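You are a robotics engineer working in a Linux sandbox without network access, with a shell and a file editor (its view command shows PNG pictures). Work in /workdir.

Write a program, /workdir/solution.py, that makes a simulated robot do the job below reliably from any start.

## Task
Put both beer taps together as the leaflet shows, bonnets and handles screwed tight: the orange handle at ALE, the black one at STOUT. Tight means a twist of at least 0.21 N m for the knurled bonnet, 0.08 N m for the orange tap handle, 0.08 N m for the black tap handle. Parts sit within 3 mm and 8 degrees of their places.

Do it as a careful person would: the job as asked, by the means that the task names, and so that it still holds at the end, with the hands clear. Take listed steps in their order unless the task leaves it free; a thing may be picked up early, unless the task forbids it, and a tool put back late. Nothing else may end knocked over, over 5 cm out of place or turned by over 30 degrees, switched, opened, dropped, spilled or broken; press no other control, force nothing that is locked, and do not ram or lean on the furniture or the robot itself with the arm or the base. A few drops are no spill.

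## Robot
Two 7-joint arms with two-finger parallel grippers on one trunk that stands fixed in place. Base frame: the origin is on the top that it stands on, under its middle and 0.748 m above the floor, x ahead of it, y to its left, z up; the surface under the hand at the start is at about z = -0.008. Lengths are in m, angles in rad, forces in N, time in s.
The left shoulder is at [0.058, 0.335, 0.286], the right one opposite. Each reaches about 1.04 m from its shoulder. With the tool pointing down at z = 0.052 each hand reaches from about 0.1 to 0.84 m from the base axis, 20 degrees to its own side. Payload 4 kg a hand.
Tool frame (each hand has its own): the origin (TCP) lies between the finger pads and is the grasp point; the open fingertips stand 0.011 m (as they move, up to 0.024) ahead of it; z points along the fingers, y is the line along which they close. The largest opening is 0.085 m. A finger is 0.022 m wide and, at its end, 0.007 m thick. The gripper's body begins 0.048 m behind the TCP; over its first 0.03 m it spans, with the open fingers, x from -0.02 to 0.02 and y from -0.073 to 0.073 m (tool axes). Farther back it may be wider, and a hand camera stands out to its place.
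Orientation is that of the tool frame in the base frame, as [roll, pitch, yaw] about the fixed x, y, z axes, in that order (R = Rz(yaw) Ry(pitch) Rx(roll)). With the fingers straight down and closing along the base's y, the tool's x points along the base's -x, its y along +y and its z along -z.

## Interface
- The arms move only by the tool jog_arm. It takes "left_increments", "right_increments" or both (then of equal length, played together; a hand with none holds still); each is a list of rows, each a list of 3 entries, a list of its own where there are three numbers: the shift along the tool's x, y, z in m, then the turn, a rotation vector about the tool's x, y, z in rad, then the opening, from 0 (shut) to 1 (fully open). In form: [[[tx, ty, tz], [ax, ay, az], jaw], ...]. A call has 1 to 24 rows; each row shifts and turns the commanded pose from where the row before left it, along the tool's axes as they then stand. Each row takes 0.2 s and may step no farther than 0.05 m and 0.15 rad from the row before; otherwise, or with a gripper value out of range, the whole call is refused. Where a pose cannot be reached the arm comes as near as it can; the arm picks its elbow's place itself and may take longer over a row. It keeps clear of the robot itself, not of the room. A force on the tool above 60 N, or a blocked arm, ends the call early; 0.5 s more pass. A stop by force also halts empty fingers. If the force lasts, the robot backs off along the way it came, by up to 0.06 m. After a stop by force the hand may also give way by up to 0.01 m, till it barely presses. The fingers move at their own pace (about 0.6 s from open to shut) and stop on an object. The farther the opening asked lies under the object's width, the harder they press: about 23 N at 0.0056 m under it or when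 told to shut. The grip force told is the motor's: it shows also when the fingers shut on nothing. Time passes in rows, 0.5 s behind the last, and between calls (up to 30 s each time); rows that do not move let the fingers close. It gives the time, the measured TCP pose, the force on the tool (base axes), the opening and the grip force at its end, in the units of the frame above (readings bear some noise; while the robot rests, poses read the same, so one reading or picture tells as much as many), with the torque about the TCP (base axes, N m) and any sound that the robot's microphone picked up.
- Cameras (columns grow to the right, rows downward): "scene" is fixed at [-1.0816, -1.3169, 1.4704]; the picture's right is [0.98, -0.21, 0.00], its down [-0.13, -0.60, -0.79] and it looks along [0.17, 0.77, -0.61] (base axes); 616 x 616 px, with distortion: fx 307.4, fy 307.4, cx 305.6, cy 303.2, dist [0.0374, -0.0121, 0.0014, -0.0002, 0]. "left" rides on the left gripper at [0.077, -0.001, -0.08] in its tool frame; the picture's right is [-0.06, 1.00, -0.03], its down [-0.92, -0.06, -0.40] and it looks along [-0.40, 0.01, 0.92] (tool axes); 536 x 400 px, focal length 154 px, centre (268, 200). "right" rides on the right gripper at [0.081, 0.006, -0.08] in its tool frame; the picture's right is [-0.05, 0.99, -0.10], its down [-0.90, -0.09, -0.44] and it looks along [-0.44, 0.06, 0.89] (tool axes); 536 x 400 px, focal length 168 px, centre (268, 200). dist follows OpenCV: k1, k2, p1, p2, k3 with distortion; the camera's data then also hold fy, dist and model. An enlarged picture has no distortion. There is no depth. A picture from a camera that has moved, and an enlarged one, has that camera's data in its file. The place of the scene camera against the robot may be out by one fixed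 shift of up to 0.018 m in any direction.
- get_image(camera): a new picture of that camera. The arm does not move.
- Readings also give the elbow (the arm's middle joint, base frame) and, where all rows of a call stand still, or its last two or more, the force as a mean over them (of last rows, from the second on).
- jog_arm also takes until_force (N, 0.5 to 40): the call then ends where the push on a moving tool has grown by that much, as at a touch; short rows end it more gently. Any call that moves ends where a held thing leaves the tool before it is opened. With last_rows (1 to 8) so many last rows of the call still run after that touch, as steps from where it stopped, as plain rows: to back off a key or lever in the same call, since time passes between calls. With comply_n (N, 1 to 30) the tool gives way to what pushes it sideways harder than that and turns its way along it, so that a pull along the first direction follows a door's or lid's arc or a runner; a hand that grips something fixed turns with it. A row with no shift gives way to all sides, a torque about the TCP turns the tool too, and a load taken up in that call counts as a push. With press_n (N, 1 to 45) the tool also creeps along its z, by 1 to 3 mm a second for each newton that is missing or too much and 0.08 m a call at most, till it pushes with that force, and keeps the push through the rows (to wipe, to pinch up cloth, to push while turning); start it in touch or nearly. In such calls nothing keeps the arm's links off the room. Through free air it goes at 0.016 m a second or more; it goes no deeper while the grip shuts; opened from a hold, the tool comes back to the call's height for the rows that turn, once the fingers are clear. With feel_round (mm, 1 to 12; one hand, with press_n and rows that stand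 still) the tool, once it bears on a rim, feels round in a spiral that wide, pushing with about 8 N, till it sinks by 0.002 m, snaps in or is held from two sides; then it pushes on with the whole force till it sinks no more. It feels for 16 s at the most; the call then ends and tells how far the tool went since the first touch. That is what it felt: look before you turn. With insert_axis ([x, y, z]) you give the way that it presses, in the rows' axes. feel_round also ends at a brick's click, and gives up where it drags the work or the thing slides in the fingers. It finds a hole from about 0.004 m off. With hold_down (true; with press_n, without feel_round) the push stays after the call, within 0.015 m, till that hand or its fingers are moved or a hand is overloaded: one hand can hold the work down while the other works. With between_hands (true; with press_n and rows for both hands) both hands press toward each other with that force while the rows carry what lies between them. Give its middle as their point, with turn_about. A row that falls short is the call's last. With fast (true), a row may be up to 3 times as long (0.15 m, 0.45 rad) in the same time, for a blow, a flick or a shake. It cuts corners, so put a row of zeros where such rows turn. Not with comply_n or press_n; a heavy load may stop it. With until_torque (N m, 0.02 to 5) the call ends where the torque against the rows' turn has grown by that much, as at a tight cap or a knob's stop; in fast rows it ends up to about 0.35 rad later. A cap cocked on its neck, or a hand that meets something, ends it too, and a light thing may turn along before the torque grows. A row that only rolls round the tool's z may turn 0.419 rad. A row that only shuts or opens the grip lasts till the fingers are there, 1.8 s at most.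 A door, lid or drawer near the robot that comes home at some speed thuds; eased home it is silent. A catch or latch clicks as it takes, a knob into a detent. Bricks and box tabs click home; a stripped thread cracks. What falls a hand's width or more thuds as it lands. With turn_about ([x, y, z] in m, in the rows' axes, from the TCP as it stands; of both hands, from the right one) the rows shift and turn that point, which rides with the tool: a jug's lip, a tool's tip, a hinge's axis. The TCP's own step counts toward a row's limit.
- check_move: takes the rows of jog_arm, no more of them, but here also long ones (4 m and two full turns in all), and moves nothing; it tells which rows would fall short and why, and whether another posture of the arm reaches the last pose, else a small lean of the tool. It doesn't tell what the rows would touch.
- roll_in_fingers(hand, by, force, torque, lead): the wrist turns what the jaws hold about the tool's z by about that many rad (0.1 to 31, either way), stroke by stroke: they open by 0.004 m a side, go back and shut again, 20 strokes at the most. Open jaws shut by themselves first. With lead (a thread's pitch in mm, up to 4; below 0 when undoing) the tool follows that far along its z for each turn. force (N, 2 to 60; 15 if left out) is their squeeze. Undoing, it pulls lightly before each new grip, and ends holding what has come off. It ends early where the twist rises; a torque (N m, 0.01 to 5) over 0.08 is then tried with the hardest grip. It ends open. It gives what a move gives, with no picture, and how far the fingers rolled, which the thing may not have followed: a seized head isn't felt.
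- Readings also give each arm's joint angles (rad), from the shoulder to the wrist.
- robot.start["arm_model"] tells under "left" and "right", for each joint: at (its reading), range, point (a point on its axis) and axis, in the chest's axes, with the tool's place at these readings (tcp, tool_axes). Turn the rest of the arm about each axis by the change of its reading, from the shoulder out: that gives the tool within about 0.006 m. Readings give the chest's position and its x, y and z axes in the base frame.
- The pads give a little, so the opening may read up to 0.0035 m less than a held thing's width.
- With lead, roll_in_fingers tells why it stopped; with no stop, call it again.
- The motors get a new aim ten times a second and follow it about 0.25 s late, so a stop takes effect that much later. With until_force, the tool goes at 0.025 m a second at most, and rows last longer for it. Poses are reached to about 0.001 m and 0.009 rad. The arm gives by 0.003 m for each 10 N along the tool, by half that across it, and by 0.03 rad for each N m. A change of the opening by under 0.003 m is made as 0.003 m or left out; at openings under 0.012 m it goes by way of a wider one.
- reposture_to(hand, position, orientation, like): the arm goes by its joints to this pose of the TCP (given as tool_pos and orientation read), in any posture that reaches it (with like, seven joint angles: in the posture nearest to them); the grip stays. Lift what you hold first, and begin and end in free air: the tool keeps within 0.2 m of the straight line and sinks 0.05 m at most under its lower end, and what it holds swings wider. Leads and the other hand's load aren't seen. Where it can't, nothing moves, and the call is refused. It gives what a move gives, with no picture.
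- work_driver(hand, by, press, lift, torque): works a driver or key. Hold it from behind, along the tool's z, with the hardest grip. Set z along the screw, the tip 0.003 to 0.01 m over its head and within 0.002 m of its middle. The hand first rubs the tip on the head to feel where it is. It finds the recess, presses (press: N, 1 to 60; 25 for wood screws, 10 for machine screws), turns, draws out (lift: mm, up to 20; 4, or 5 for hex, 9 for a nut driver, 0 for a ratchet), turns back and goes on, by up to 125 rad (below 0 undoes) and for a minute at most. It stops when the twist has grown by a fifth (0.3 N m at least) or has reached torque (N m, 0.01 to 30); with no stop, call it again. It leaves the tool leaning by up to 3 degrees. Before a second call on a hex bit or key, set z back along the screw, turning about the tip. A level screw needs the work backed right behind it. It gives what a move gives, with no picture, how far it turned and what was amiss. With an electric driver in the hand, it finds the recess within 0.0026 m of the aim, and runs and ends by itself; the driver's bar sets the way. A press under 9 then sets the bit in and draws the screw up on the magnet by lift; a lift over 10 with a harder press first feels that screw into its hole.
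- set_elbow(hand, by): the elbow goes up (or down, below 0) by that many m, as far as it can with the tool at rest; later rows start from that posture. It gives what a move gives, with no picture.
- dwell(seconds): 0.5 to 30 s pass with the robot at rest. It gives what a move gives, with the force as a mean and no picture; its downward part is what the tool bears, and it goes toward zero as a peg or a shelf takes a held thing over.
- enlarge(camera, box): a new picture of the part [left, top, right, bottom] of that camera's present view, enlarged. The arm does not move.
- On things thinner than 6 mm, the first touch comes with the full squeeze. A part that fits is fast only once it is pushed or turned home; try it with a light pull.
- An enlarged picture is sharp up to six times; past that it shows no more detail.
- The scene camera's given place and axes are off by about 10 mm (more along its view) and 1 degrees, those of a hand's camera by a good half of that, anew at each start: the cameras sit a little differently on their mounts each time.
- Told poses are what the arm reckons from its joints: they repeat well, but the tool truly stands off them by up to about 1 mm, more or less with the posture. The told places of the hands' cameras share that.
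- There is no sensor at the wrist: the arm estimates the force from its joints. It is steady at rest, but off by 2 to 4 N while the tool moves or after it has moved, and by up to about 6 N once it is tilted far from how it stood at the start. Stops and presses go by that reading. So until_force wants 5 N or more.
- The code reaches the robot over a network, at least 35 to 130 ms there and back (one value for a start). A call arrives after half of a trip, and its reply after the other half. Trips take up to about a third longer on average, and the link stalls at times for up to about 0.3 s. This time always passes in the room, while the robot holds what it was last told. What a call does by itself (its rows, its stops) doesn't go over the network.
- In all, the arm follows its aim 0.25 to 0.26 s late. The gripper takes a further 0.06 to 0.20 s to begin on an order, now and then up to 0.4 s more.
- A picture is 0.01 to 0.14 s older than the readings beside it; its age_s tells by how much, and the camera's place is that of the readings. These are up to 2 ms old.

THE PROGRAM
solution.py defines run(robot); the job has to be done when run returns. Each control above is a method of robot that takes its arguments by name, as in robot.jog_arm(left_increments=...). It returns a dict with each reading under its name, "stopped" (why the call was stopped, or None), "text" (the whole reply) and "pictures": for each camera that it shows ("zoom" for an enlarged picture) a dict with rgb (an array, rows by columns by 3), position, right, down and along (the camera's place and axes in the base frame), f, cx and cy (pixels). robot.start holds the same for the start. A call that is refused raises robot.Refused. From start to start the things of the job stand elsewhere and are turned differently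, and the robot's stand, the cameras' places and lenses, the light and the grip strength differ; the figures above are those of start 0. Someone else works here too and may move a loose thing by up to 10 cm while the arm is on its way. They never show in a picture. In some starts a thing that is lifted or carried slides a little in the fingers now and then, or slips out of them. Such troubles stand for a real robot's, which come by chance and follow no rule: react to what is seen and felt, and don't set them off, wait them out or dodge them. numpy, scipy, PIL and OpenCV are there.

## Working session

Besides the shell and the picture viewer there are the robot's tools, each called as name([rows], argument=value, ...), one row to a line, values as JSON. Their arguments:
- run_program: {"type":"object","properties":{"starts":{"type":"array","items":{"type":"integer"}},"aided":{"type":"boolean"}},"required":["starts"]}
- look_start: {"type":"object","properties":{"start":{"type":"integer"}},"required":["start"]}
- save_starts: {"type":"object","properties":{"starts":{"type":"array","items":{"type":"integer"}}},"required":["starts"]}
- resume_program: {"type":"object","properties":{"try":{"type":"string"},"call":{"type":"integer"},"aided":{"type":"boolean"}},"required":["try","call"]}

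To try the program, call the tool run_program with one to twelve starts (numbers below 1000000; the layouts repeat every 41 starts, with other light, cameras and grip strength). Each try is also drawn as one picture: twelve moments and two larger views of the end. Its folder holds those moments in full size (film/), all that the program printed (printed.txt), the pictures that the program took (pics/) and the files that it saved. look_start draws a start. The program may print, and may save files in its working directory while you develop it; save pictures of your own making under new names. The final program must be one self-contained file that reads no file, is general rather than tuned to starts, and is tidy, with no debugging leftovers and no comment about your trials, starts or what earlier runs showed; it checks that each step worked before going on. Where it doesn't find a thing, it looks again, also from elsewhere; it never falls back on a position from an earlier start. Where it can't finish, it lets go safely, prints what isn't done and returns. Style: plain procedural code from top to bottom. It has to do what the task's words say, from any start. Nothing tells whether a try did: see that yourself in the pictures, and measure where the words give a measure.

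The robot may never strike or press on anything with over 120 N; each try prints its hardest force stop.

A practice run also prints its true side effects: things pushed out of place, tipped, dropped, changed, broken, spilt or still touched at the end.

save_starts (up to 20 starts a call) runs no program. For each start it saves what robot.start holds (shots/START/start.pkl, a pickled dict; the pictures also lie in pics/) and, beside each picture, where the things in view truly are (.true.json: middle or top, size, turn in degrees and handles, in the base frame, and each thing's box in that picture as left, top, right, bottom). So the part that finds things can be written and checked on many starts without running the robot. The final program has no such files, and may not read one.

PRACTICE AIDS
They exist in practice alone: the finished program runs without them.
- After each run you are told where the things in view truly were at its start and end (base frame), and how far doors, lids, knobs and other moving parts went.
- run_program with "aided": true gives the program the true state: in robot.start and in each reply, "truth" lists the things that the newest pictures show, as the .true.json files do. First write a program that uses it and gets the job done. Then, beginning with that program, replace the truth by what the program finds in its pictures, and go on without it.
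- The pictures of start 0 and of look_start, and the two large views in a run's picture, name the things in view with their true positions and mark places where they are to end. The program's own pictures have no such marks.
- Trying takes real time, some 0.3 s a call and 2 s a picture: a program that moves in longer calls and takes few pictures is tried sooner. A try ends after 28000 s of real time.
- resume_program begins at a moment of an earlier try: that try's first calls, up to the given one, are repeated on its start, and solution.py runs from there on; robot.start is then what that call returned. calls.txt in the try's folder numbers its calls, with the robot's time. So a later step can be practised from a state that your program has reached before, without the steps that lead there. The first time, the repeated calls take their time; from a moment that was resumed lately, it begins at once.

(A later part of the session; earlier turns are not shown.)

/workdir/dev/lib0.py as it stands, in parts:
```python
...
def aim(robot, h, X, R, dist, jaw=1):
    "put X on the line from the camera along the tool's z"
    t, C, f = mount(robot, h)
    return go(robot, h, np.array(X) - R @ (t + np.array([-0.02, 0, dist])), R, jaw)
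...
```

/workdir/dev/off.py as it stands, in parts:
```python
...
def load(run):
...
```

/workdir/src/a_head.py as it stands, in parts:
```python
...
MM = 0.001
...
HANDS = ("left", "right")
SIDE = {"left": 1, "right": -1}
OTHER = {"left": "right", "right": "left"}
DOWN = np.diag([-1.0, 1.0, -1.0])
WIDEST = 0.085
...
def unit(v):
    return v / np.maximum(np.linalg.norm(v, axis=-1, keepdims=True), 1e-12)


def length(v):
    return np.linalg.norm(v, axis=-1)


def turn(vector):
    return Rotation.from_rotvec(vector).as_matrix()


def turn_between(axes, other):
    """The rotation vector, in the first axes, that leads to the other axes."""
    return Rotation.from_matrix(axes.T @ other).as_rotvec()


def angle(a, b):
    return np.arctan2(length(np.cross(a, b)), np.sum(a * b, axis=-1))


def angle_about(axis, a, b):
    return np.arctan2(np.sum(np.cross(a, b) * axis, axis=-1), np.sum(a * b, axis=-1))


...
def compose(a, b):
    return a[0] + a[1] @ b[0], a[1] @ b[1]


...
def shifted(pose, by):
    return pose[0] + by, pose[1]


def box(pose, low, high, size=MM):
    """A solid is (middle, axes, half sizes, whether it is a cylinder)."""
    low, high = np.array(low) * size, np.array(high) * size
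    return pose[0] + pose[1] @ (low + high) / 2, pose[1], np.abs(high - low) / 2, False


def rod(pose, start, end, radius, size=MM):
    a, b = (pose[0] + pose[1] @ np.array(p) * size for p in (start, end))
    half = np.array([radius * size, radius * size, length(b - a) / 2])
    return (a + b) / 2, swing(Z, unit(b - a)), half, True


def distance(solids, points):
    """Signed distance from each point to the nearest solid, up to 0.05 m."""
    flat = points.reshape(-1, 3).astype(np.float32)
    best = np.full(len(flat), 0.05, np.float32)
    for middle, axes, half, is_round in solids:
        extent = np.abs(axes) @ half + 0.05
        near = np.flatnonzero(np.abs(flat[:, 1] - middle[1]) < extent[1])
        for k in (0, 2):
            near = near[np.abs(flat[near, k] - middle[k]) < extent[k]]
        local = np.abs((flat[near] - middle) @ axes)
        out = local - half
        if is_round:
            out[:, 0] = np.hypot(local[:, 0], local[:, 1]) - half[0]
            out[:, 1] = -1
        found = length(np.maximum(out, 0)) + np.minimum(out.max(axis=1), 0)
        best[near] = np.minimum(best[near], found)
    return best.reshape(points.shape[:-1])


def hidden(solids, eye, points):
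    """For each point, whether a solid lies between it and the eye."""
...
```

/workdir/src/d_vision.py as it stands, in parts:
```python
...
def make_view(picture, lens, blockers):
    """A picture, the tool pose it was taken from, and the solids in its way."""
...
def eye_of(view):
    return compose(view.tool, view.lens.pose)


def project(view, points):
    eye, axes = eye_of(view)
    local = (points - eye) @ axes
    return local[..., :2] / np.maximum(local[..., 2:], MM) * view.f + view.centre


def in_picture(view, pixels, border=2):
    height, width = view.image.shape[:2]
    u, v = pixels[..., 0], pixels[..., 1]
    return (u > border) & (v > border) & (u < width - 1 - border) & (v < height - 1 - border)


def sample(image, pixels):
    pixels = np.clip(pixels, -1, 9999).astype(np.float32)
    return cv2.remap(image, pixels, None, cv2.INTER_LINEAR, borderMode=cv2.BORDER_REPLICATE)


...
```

View /workdir/v.png

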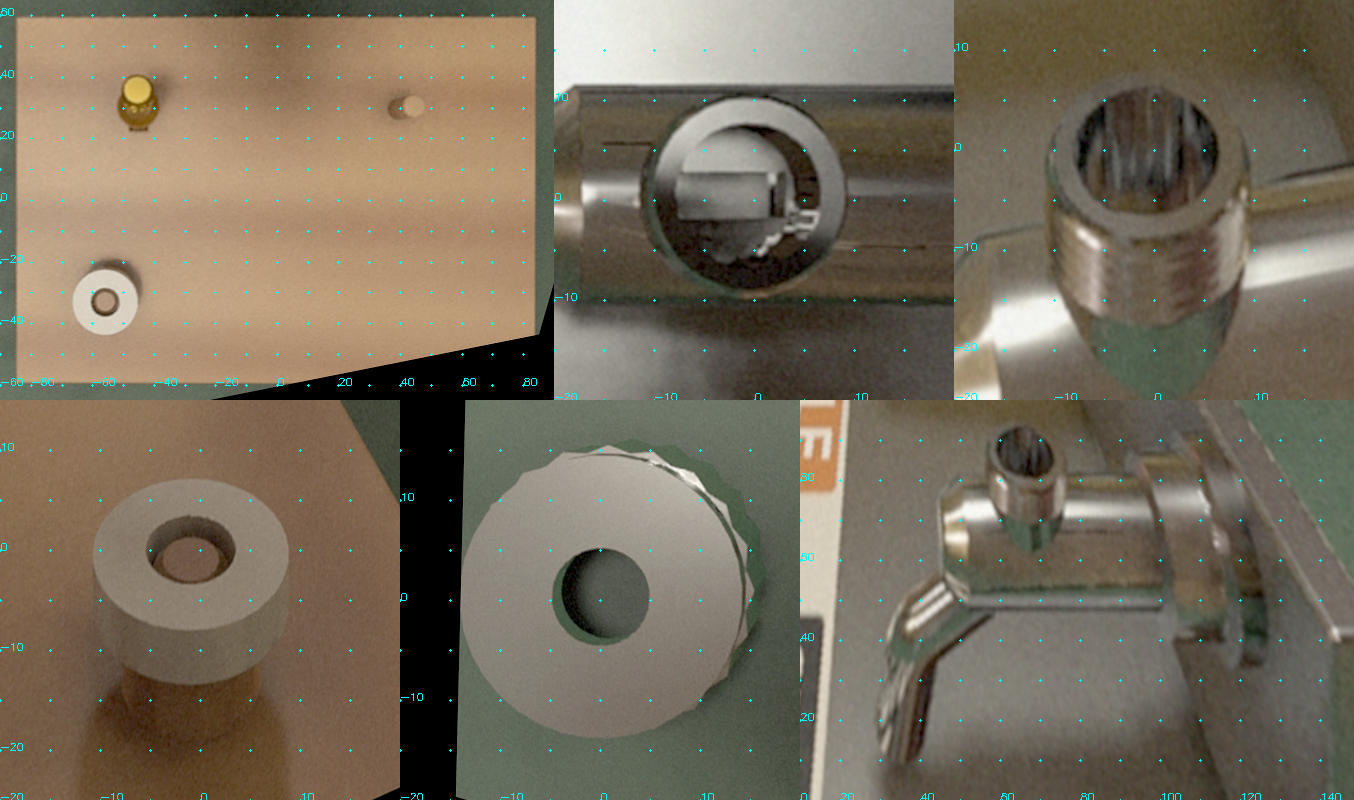

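```bash
cd /workdir
cat > src/b_shapes.py <<'E'
# ---------------------------------------------------------------- shapes, in mm

# Cross sections (radius, height) of the turned parts, about their middles, as fitted.
BALL = [(6.6 * np.sin(a), -11.0 + 6.6 * np.cos(a)) for a in np.linspace(0.65, 2.6, 7)]
HANDLE = [(3.6, 52.4), (6.5, 52.5), (10.2, 50.0), (12.6, 46.5), (13.5, 42.0), (13.2, 34.0),
          (10.7, 0.0), (8.9, -22.0), (9.3, -35.0), (9.2, -35.05), (9.2, -52.5), (4.1, -52.5)]
SECTION = {
    "lever": [(0.1, 30.0), (3.0, 30.0), (4.0, 28.6), *BALL, (0.1, -17.6)],
    "washer": [(4.35, -2.5), (4.35, 2.5), (9.8, 2.5), (9.8, -2.5)],
    "bonnet": [(4.85, 5.5), (4.85, 8.5), (14.0, 8.5), (14.6, 7.5), (14.7, -8.5),
               (10.2, -8.5), (10.2, 5.5)],
    "collar": [(4.35, -5.0), (4.35, 5.0), (9.0, 5.0), (9.0, -5.0)],
    "orange handle": HANDLE,
    "black handle": HANDLE,
}
HALF_HEIGHT = {kind: max(z for _, z in section) for kind, section in SECTION.items()}
HANDLES = ("orange handle", "black handle")

# The stand's axes: origin in the middle of its label, x toward the back plate.
PLATE = 5.0
NECKS = np.array([(67.6, 59.4, 85.0), (67.6, -59.4, 85.0)])

# A drying board's axes: origin in the middle of its top, x along its length.
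BOARD = 18.0
BOARD_SEAT = {"lever": np.array([-45.0, 30.0, 18.6]), "washer": np.array([-55.0, -30.0, 10.0])}

BASE = np.zeros(3), np.eye(3)
ROBOT_BODY = [rod(BASE, (0, 0, -20), (0, 0, 55), 55), box(BASE, (-120, -35, 40), (72, 35, 80)),
              rod(BASE, (0, 0, 60), (-150, 0, 720), 32), box(BASE, (-180, -70, 720), (-30, 70, 880)),
              *(rod(BASE, (60, y, -20), (60, y, 345), 60) for y in (330, -330))]


def rectangle(x0, x1, y0, y1, z, step=3.0):
    """Points and tangents along a level rectangle's sides, short of the corners."""
    corners = np.array([(x0, y0, z), (x1, y0, z), (x1, y1, z), (x0, y1, z)], float)
    return joined([line(a, b, step, 4.0) for a, b in zip(corners, np.roll(corners, -1, axis=0))])


def line(a, b, step, inset=0.0):
    a, b = np.array(a, float), np.array(b, float)
    along = np.linspace(inset, length(b - a) - inset, max(int(length(b - a) / step), 2))
    return a + along[:, None] * unit(b - a), np.tile(unit(b - a), (len(along), 1))


def circle(radius, height, count=48):
    around = np.arange(count) * 2 * np.pi / count
    cos, sin = np.cos(around)[:, None], np.sin(around)[:, None]
    return radius * (cos * X + sin * Y) + height * Z, cos * Y - sin * X


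def joined(curves):
    return tuple(np.vstack(column) for column in zip(*curves))


def turned_outline(section, eye):
    """The rims and flanks of a turned part that show from the eye."""
    corners = np.array(section)
    sides = np.roll(corners, -1, axis=0) - corners
    normals = unit(sides[:, ::-1] * [-1, 1])
    step = max(1.0, np.ptp(corners[:, 1]) / 55)
    away, bearing = np.hypot(eye[0], eye[1]) + 1e-6, np.arctan2(eye[1], eye[0])
    curves = []
    for k, (radius, height) in enumerate(corners):
        faces = [n for n in (normals[k - 1], normals[k]) if n[0] > -0.5]
        if normals[k - 1] @ normals[k] < 0.85 and radius > 1:
            points, tangents = circle(radius, height, max(int(5 * radius / step), 28))
            outward = (points[:, :2] @ eye[:2]) / radius - radius
            shows = np.any([n[0] * outward + n[1] * (eye[2] - height) > 0 for n in faces], axis=0)
            curves.append((points[shows], tangents[shows]))
        if normals[k, 0] > 0.3:
            cos = (radius - normals[k, 1] / normals[k, 0] * (eye[2] - height)) / away
            count = round(length(sides[k]) / step * away / length(eye))
            if abs(cos) < 0.97 and count:
                flank = corners[k] + (np.arange(count)[:, None] + 0.5) / count * sides[k]
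                for around in (bearing - np.arccos(cos), bearing + np.arccos(cos)):
                    plane = np.array([(np.cos(around), np.sin(around), 0), Z])
                    curves.append((flank @ plane, np.tile(unit(sides[k]) @ plane, (count, 1))))
    return joined(curves)


def outline(kind, eye):
    """Points and tangents of the edges that a thing shows to an eye, in its own axes."""
    if kind == "label":
        return joined([rectangle(-12.5, 12.5, y, y + 75.8, 0, 2) for y in (-96, 20.2)])
    if kind == "stand":
        return joined([rectangle(-17, 137, -108.5, 108.5, 0), rectangle(118.5, 127.5, -100, 100, 88)])
    if kind == "board":
        return rectangle(-85, 85, -60, 60, 0)
    if kind == "neck":
        return joined([circle(9.75, 0), circle(7.12, 0)])
    return turned_outline(SECTION[kind], eye)


def solids_of(thing):
    """The room that a thing takes up."""
    boxes, rods = [], []
    if thing.kind == "stand":
        boxes = [((-17, -108.5, -PLATE), (137, 108.5, 0)), ((118.5, -100, 0), (127.5, 100, 88))]
        for x, y, z in NECKS:
            rods += [((44, y, 62), (118, y, 62), 13), ((97, y, 62), (118, y, 62), 18),
                     ((110, y, 62), (118, y, 62), 22), ((x, y, 62), (x, y, z), 10),
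                     ((54, y, 52), (35, y, 35), 6), ((35, y, 38), (34, y, 12), 6)]
    elif thing.kind == "board":
        boxes = [((-85, -60, -BOARD), (85, 60, 0))]
        rods = [((40, 30, 0), (40, 30, 12), 3.6), ((-55, -30, 0), (-55, -30, 7.4), 7)]
    elif thing.kind == "lever":
        boxes = [((-6, -2, -30), (6, 2, -15))]
        rods = [((0, 0, -6), (0, 0, 30), 4), ((0, 0, -15), (0, 0, -7), 6.6)]
    elif thing.kind in HANDLES:
        rods = [((0, 0, -52.5), (0, 0, -12), 9.3), ((0, 0, -12), (0, 0, 15), 11.2),
                ((0, 0, 15), (0, 0, 51), 13.3)]
    else:
        half = HALF_HEIGHT[thing.kind]
        rods = [((0, 0, -half), (0, 0, half), max(r for r, _ in SECTION[thing.kind]))]
    return ([box(thing.pose, *corners, thing.size) for corners in boxes]
            + [rod(thing.pose, *ends, thing.size) for ends in rods])


def fingertip(gap):
    """How far the fingertips stand ahead of the TCP."""
    return np.interp(gap, [0, 0.017, 0.034, 0.043, 0.06, 0.085],
                     [0.024, 0.0242, 0.0231, 0.0221, 0.0191, 0.0112])


def finger_boxes(gap):
    face, tip = gap / 2 / MM, fingertip(gap) / MM
    one = [((-11, face, tip - 38), (11, face + 7, tip)),
           ((-9, face + 7, tip - 38), (9, face + 14, tip - 7)),
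           ((-16, face, tip - 55), (16, face + 20, tip - 38)),
           ((-12, face + 20, tip - 55), (12, face + 35, tip - 44)),
           ((-20, face, -48), (20, face / 2 + 55, tip - 55))]
    return [np.array(corners) * [1, side, 1] for corners in one for side in (1, -1)]


HAND_BOXES = [((-20, -70, -92), (20, 70, -48)), ((37, -22, -122), (108, 22, -68)),
              ((-56, -20, -116), (-30, 20, -74)), ((35, -48, -162), (78, 48, -132))]


def hand_solids(pose, gap):
    return ([box(pose, *corners) for corners in finger_boxes(gap) + HAND_BOXES]
            + [rod(pose, (0, 0, -92), (0, 0, -350), 45)])


def hand_balls(gap):
    """Balls (x, y, z, radius), in m and tool axes, that cover the hand."""
    balls = [np.array([(0, 0, z, 44) for z in range(-125, -300, -30)] + [(0, 0, -310, 62)])]
    for k, corners in enumerate(finger_boxes(gap) + HAND_BOXES):
        step, radius = (5.6, 0) if k < 4 else (12, 1) if k < 8 else (20, 4)
        ticks = [np.linspace(a, b, int(abs(b - a) / step) + 2) for a, b in zip(*corners)]
        grid = np.stack(np.meshgrid(*ticks), axis=-1).reshape(-1, 3)
        on_face = np.isclose(grid, corners[0]) | np.isclose(grid, corners[1])
        grid = grid[(on_face.sum(axis=1) > 1) | np.isclose(grid[:, 2], corners[1][2])]
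        balls.append(np.column_stack([grid, np.full(len(grid), radius)]))
    return np.vstack(balls) * MM


E
sed -i 's/HANDLE = \[(3.6, 52.4)/HANDLE = [(0.1, 52.5)/' src/b_shapes.py
sed -i 's/up to 0.05 m\./up to 0.09 m./; s/np.full(len(flat), 0.05,/np.full(len(flat), 0.09,/; s/@ half + 0.05/@ half + 0.09/' src/a_head.py
cat > src/c_arms.py <<'E'
# ---------------------------------------------------------------- the arms

UPPER_ARM, FOREARM, WRIST_TO_TCP = 0.4208, 0.3143, 0.3095


def shoulder(hand):
    return np.array([0.06, 0.33 * SIDE[hand], 0.2858])


def posture(hand, place, axes):
    """Joint angles and elbow with which an arm reaches tool poses, elbow up.

    The angles are those of the left arm; the right one's rolling joints read negated.
    """
    pointing = axes[..., 2]
    span = place - WRIST_TO_TCP * pointing - shoulder(hand)
    far = np.clip(length(span), 0.12, UPPER_ARM + FOREARM - 1e-6)
    out = unit(span * [1, 1, 0])
    lean = angle(span, Z) - np.arccos((UPPER_ARM ** 2 + far ** 2 - FOREARM ** 2) / (2 * UPPER_ARM * far))
    upper = np.sin(lean)[..., None] * out + np.cos(lean)[..., None] * Z
    fore = unit(span - UPPER_ARM * upper)
    hinge = unit(np.cross(fore, pointing))
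    joints = [-np.arctan2(out[..., 1], out[..., 0]), lean, 0 * lean, angle(upper, fore),
              angle_about(fore, np.cross(Z, out), hinge), angle(fore, pointing),
              angle_about(pointing, hinge, -axes[..., 1])]
    return np.stack(joints, axis=-1), shoulder(hand) + UPPER_ARM * upper


def slack(hand, place, axes):
    """How far, in rad, the arm stays from its nearest joint stop at tool poses."""
    joints = posture(hand, place, axes)[0]
    low = np.array([-2.4, -1.5, -1.0, 0.25, -2.6, 0.12, -3.1])
    high = np.array([2.4, 2.1, 1.0, 2.53, 2.6, 2.02, 3.1])
    return np.minimum(joints - low, high - joints).min(axis=-1)


def rolled(hand, place, pointing, roll):
    """Tool axes that point as asked, with the last joint at this roll."""
    sideways = unit(np.cross(pointing, [0.6, 0.0, 0.8]))
    axes = np.stack([np.cross(sideways, pointing), sideways, pointing], axis=-1)
    missing = roll - posture(hand, place, axes)[0][..., 6]
    return axes @ turn(missing[..., None] * Z)


def tool_pose(job, arm):
    return (np.array(job.reading[arm.hand + "_tool_pos"]),
            Rotation.from_euler("xyz", job.reading[arm.hand + "_orientation"]).as_matrix())


def finger_gap(job, arm):
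    return job.reading[arm.hand + "_finger_gap"]


def wrist_roll(job, arm):
    return SIDE[arm.hand] * job.reading[arm.hand + "_joint angles"][6]


def carried(job, arm):
    """The part in a hand, with its pose in the base frame."""
    return Record(**{**vars(arm.load), "pose": compose(tool_pose(job, arm), arm.load.pose)})


def arm_solids(job, arm):
    pose = tool_pose(job, arm)
    elbow = np.array(job.reading[arm.hand + "_elbow"])
    wrist = pose[0] - WRIST_TO_TCP * pose[1][:, 2]
    links = [rod(BASE, a, b + 0.05 * unit(b - a), 0.055, 1)
             for a, b in ((shoulder(arm.hand), elbow), (elbow, wrist))]
    return links + hand_solids(pose, finger_gap(job, arm))


def scenery(job, but=None):
    things = [thing for thing in job.things if thing is not but]
    return job.fixed + [solid for thing in things for solid in solids_of(thing)]


def obstacles(job, arm, but=None):
    return scenery(job, but) + job.keep_out + arm_solids(job, job.arms[OTHER[arm.hand]])


def clearance(hand, solids, places, axes, gap, load=None):
    """Least distance from the hand, its load and the forearm to the solids, for each pose."""
    balls = hand_balls(gap)
    if load:
        radius = max(r for r, _ in SECTION[load.kind]) * load.size
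        reach = max(HALF_HEIGHT[load.kind] * load.size - radius, 0)
        along = np.linspace(-reach, reach, 7)[:, None] * load.pose[1][:, 2]
        radius = min(radius, HALF_HEIGHT[load.kind] * load.size)
        balls = np.vstack([balls, np.column_stack([load.pose[0] + along, np.full(7, radius)])])
    points = places[:, None] + balls[:, :3] @ axes.transpose(0, 2, 1)
    wrists = (places - WRIST_TO_TCP * axes[..., 2])[:, None]
    elbows = posture(hand, places, axes)[1][:, None]
    forearms = wrists + np.linspace(0.15, 1, 6)[:, None] * (elbows - wrists)
    return np.minimum((distance(solids, points) - balls[:, 3]).min(axis=1),
                      distance(solids, forearms).min(axis=1) - 0.055)


def stacked(poses):
    return np.array([pose[0] for pose in poses]), np.array([pose[1] for pose in poses])


def straight(start, goal, step=0.045):
    """Poses, a row apart, on the straight way from one pose to another."""
    twist = turn_between(start[1], goal[1])
    count = int(max(length(goal[0] - start[0]) / step, length(twist) / 0.14)) + 1
    return [(start[0] + t * (goal[0] - start[0]), start[1] @ turn(t * twist))
            for t in np.arange(1, count + 1) / count]


def rows_for(arm, poses):
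    opening = float(np.clip(arm.gap / WIDEST, 0, 1))
    return [[(a[1].T @ (b[0] - a[0])).tolist(), turn_between(a[1], b[1]).tolist(), opening]
            for a, b in zip([arm.aim] + poses, poses)]


def jog(job, arm, poses, **options):
    """Takes a hand through poses that lie a row apart. Tells why it stopped early, if it did."""
    for first in range(0, len(poses), 24):
        some = poses[first:first + 24]
        job.reading = job.robot.jog_arm(**{arm.hand + "_increments": rows_for(arm, some)}, **options)
        arm.aim, reached = some[-1], tool_pose(job, arm)
        short = (length(reached[0] - arm.aim[0]) > 5 * MM
                 or length(turn_between(reached[1], arm.aim[1])) > 0.04)
        if short or job.reading["stopped"] or "press_n" in options:
            arm.aim = reached
        if job.reading["stopped"] or (short and "press_n" not in options):
            return job.reading["stopped"] or "fell short"
    return None


def move(job, arm, goal, step=0.045, **options):
    return jog(job, arm, straight(arm.aim, goal, step) + [goal], **options)


def settle(job, arm, goal):
    """Moves to a pose in free air and takes out what the arm misses it by."""
    stop = move(job, arm, goal)
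    for _ in range(3):
        reached = tool_pose(job, arm)
        if stop or (length(reached[0] - goal[0]) < 0.35 * MM
                    and length(turn_between(reached[1], goal[1])) < 0.006):
            break
        arm.aim = reached
        stop = move(job, arm, goal)
    return stop


def set_gap(job, arm, gap):
    arm.gap = gap
    jog(job, arm, [arm.aim] * 2)


def crossing(job, arm, start, goal, curved):
    """Poses from one pose to another on which the wrist never rolls through its stop."""
    t = np.linspace(0, 1, 400)[:, None]
    places = start[0] + t * (goal[0] - start[0])
    if curved:
        out = (places - shoulder(arm.hand)) * [1, 1, 0]
        radius = length(out[0]) + t * (length(out[-1]) - length(out[0]))
        places += unit(out) * (radius + curved * np.sin(np.pi * t)) - out
    first, last = (posture(arm.hand, *pose)[0][6] for pose in (start, goal))
    first += 2 * np.pi * round((wrist_roll(job, arm) - first) / (2 * np.pi))
    pointing = unit(start[1][:, 2] + t * (goal[1][:, 2] - start[1][:, 2]))
    axes = rolled(arm.hand, places, pointing, first + t[:, 0] * (last - first))
    twists = Rotation.from_matrix(axes[:-1].transpose(0, 2, 1) @ axes[1:]).magnitude()
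    rows = np.maximum(length(np.diff(places, axis=0)) / 0.04, twists / 0.12)
    if rows.max() > 0.24:
        return None
    total = np.cumsum(rows)
    marks = np.linspace(0, total[-1], int(total[-1]) + 2)[1:-1]
    return [(places[k], axes[k]) for k in np.searchsorted(total, marks)] + [goal]


def routes(job, arm, goal):
    """Ways to a pose, up, across and down, that clear everything; the lowest first."""
    solids = obstacles(job, arm)
    gap = max(arm.gap, finger_gap(job, arm))

    def room(poses):
        return clearance(arm.hand, solids, *stacked(poses), gap, arm.load).min()

    tight = min(room([arm.aim, goal]) - 1.5 * MM, 5 * MM)
    lowest = min(arm.aim[0][2], goal[0][2])
    for height in [lowest] + [h for h in np.arange(0.12, 0.5, 0.05) if h > lowest]:
        up, over = (shifted(pose, max(height - pose[0][2], 0) * Z) for pose in (arm.aim, goal))
        rise, fall = straight(arm.aim, up, 0.01), straight(over, goal, 0.01)
        if room(rise + fall) < tight:
            continue
        for curved in (0, 0.001, 0.08):
            across = crossing(job, arm, up, over, curved)
            if not across or posture(arm.hand, *stacked(across))[0][:, 3].max() > 2.52:
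                continue
            between = [pose for a, b in zip([up] + across, across) for pose in straight(a, b, 0.012)]
            if room(between) > 12 * MM:
                yield straight(arm.aim, up) + across + straight(over, goal)


def can_follow(job, arm, poses):
    every = -(-len(poses) // 22)
    rows = rows_for(arm, poses[:-2][::every] + poses[-2:])
    try:
        return "fall short" not in job.robot.check_move(**{arm.hand + "_increments": rows})["text"]
    except job.robot.Refused:
        return False


def travel(job, arm, goal, onward=()):
    """Takes a hand to a pose by a clear way, if the poses onward are in reach too."""
    for _, poses in zip(range(3), routes(job, arm, goal)):
        if can_follow(job, arm, poses + list(onward)):
            return not jog(job, arm, poses + [goal] * 2)
    return False


def reposture(job, arm, pose):
    """Goes to a pose by the joints, into the posture with the elbow up."""
    like = posture(arm.hand, *pose)[0] * np.resize([SIDE[arm.hand], 1], 7)
    try:
        job.reading = job.robot.reposture_to(
            hand=arm.hand, position=pose[0].tolist(), like=like.tolist(),
            orientation=Rotation.from_matrix(pose[1]).as_euler("xyz").tolist())
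    except job.robot.Refused:
        return travel(job, arm, pose)
    arm.aim = tool_pose(job, arm)
    return not job.reading["stopped"]


def ready_pose(job, arm):
    place = np.array([0.33, 0.25 * SIDE[arm.hand], 0.4])
    return place, rolled(arm.hand, place, -Z, np.clip(wrist_roll(job, arm), -2.5, 2.5))


def park(job, arm):
    """Lifts an arm high over its own column, out of the other's way."""
    if not arm.parked:
        travel(job, arm, ready_pose(job, arm))
        place = np.array([0.47, 0.33 * SIDE[arm.hand], 0.8])
        arm.parked = reposture(job, arm, (place, rolled(arm.hand, place, unit(X - 0.2 * Z), 0.0)))


def wake(job, arm):
    if arm.parked:
        arm.parked = not reposture(job, arm, ready_pose(job, arm))


def use(job, arm):
    park(job, job.arms[OTHER[arm.hand]])
    wake(job, arm)


E
cat > src/e_look.py <<'E'
# ---------------------------------------------------------------- taking pictures

def snap(job, arm, window=None):
    """A new view from a hand's camera: all that it shows, or a window enlarged."""
    if window is None:
        picture = job.robot.get_image(camera=arm.hand)["pictures"][arm.hand]
    else:
        window = [int(round(edge)) for edge in window]
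        picture = job.robot.enlarge(camera=arm.hand, box=window)["pictures"]["zoom"]
    fingers = finger_boxes(finger_gap(job, arm)) + HAND_BOXES[:1]
    blockers = [box(tool_pose(job, arm), *corners) for corners in fingers]
    return make_view(picture, arm.lens, blockers + arm_solids(job, job.arms[OTHER[arm.hand]]))


def whole_view(arm, pose):
    return Record(tool=pose, lens=arm.lens, f=arm.lens.f, centre=arm.lens.frame / 2)


def snap_at(job, arm, thing, margin=0.01):
    """An enlarged view of where a thing is thought to be."""
    view = whole_view(arm, tool_pose(job, arm))
    place, axes = thing.pose
    points = outline(thing.kind, axes.T @ (eye_of(view)[0] - place) / thing.size)[0]
    points = place + points @ axes.T * thing.size
    pixels = project(view, (points[:, None] + margin * np.array([X, -X, Y, -Y])).reshape(-1, 3))
    frame = arm.lens.frame
    half = frame / 2 * np.clip((np.ptp(pixels, axis=0) / frame).max(), 1 / 6, 0.9)
    middle = np.clip((pixels.min(axis=0) + pixels.max(axis=0)) / 2, half, frame - half)
    return snap(job, arm, [*(middle - half), *(middle + half)])


def go_look(job, arm, thing, far, roll=None, not_from=(), steep=0.3):
    """Takes a camera to about this far from a thing, with a free line of sight.

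    It looks about steep rad off the vertical, and not from the given directions.
    """
    target = thing.pose[0] + HALF_HEIGHT.get(thing.kind, 0) * thing.size * abs(thing.pose[1][2, 2]) * Z
    out = unit((target - shoulder(arm.hand)) * [1, 1, 0])
    sights = np.array([turn(bearing * Z) @ turn(slope * Y) @ Z for slope in (0.15, 0.35, 0.55, 0.75)
                       for bearing in np.arange(12) * np.pi / 6])
    turns = np.array([turn(lean * np.cross(Z, out)) @ turn(yaw * Z) @ DOWN
                      for lean in (0, -0.35, 0.35, 0.7) for yaw in np.arange(18) * np.pi / 9])
    sight, axes = np.tile(sights, (len(turns), 1)), np.repeat(turns, len(sights), axis=0)
    ray = np.einsum("ni,nij->nj", -sight, axes)
    usable = (ray[:, 0] > -0.4) & (ray[:, 0] < 0.15) & (np.abs(ray[:, 1]) < 0.45)
    blocked = [hidden(scenery(job, thing), target + far * s, target[None])[0] for s in sights]
    usable &= ~np.tile(blocked, len(turns))
    solids = obstacles(job, arm)
    for extra in (0, 0.07, 0.16):
        places = target + (far + extra) * sight - axes @ arm.lens.pose[0]
        rolls = posture(arm.hand, places, axes)[0][:, 6]
        cost = 3 * np.abs(angle(sight, Z) - steep) + 3 * angle(axes[..., 2], -Z)
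        cost += length(places - arm.aim[0])
        cost += 0.5 * np.abs(rolls - wrist_roll(job, arm)) if roll is None else 3 * np.abs(rolls - roll)
        for direction in not_from:
            cost += 10 * np.maximum(0.6 - angle(sight, direction), 0)
        order = np.flatnonzero(usable & (slack(arm.hand, places, axes) > 0.08))
        order = order[np.argsort(cost[order])][:200]
        order = order[clearance(arm.hand, solids, places[order], axes[order], arm.gap, arm.load) > 0.016]
        if any(travel(job, arm, (places[k], axes[k])) for k in order[:30:6]):
            return True
    return False


def from_above(view, middle, half, step, heading=0.0):
    """Points of a level square about a middle, and their pixels in the view."""
    ticks = np.arange(-half, half + step / 2, step)
    axes = turn(heading * Z)
    points = middle + ticks[None, :, None] * axes[:, 0] + ticks[:, None, None] * axes[:, 1]
    return points, project(view, points)


# ---------------------------------------------------------------- finding the stand

def label_guesses(view):
    """Likely poses of the label: an orange and a black field on a light strip."""
    step = 2.5 * MM
    points, pixels = from_above(view, eye_of(view)[0] * [1, 1, 0], 0.55, step)
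    image = sample(view.image, pixels) * in_picture(view, pixels)[..., None]
    blue, orange = image[..., 2], image[..., 0] - image[..., 2]
    y, x = np.mgrid[-42:43, -42:43] * step / MM
    guesses = []
    for heading in np.arange(0, 2 * np.pi, 0.06):
        deep = np.abs(np.cos(heading) * x + np.sin(heading) * y)
        left = np.cos(heading) * y - np.sin(heading) * x
        strip = ((deep < 16) & (np.abs(left) < 102)).astype(np.float32)
        field = np.clip(np.minimum(12.5 - deep, 38 - np.abs(np.abs(left) - 58)) / 4 + 0.5, 0, 1)
        field *= 1 - 0.35 * np.clip(np.minimum(8 - deep, 28 - np.abs(np.abs(left) - 58)) / 4 + 0.5, 0, 1)
        score = 1
        for channel, pattern in ((blue, -field), (orange, field * (left > 0))):
            mean = strip / strip.sum()
            pattern = (pattern - np.sum(pattern * mean)) * strip
            pattern *= mean / np.sqrt(np.sum(pattern ** 2 * mean))
            spread = cv2.filter2D(channel ** 2, -1, mean) - cv2.filter2D(channel, -1, mean) ** 2
            score *= np.maximum(cv2.filter2D(channel, -1, pattern), 0) / np.sqrt(np.abs(spread) + 0.05)
        guesses.append((score.max(), (points.reshape(-1, 3)[score.argmax()], turn(heading * Z))))
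    guesses.sort(key=lambda guess: -guess[0])
    return [Record(kind="label", pose=pose, size=MM, score=score) for score, pose in guesses]


E
cat > dev/lab.py <<'E'
from off import *
for s in range(40):
    d=pickle.load(open(f'shots/{s}/start.pkl','rb'))
    t=time.time()
    L=Record(told=BASE,pose=BASE)
    o=sorted(sum((label_guesses(make_view(d['pictures'][h],L,[])) for h in HANDS),[]),key=lambda o:-o.score)
    o2=[x for x in o if length(x.pose[0]-o[0].pose[0])>0.04]
    print(s,'%.2f'%o[0].score,o[0].pose[0][:2].round(2),'%.2f'%turn_between(np.eye(3),o[0].pose[1])[2],'next %.2f'%o2[0].score,end=' | ' if s%3<2 else '\n')
print(time.time()-t)
E
python3 dev/lab.py
```

```text
Still running in the background as job /tmp/bash_jobs.1000/ac9f92497c9a (pid 2032).
```

```bash
cd /workdir; cat /tmp/bash_jobs.1000/ac9f92497c9a/stdout | tail -50; cat /tmp/bash_jobs.1000/ac9f92497c9a/rc; ls -la . src dev
```

```text
.:
total 2964
drwxr-xr-x  8 agent agent    4096 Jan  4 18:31 .
drwxr-xr-x 22 root  root     4096 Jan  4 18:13 ..
drwxr-xr-x  2 agent agent    4096 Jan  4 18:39 dev
drwxr-xr-x  2 agent agent    4096 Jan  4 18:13 pics
drwxr-xr-x 12 agent agent    4096 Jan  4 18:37 runs
drwxr-xr-x 42 agent agent    4096 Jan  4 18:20 shots
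-rw-r--r--  1 agent agent    4190 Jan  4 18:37 solution.py
drwxr-xr-x  2 agent agent    4096 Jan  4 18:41 src
drwxr-xr-x  3 agent agent    4096 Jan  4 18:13 start0
-rw-r--r--  1 agent agent     709 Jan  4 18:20 tab.py
-rw-r--r--  1 agent agent 1395905 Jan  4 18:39 v.png
-rw-r--r--  1 agent agent 1587763 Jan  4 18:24 v2.png

dev:
total 68
drwxr-xr-x 2 agent agent 4096 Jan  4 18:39 .
drwxr-xr-x 8 agent agent 4096 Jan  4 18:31 ..
-rw-r--r-- 1 agent agent 1214 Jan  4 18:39 c1.py
-rw-r--r-- 1 agent agent 2333 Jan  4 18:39 c2.py
-rw-r--r-- 1 agent agent 1585 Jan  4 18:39 c3.py
-rw-r--r-- 1 agent agent  809 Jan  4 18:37 g.py
-rw-r--r-- 1 agent agent  491 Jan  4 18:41 lab.py
-rw-r--r-- 1 agent agent 3368 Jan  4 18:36 lib0.py
-rw-r--r-- 1 agent agent  558 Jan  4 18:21 mos.py
-rw-r--r-- 1 agent agent 2979 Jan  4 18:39 off.py
-rw-r--r-- 1 agent agent 1255 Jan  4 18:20 t1.py
-rw-r--r-- 1 agent agent 1245 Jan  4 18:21 t2.py
-rw-r--r-- 1 agent agent 2125 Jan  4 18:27 t3.py
-rw-r--r-- 1 agent agent 4441 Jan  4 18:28 t4.py
-rw-r--r-- 1 agent agent  822 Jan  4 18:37 t5.py
-rw-r--r-- 1 agent agent  618 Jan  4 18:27 util.py

src:
total 48
drwxr-xr-x 2 agent agent  4096 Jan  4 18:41 .
drwxr-xr-x 8 agent agent  4096 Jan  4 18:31 ..
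-rw-r--r-- 1 agent agent  4028 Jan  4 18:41 a_head.py
-rw-r--r-- 1 agent agent  7609 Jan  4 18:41 b_shapes.py
-rw-r--r-- 1 agent agent 10269 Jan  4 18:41 c_arms.py
-rw-r--r-- 1 agent agent  6979 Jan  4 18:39 d_vision.py
-rw-r--r-- 1 agent agent  5482 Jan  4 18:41 e_look.py
```

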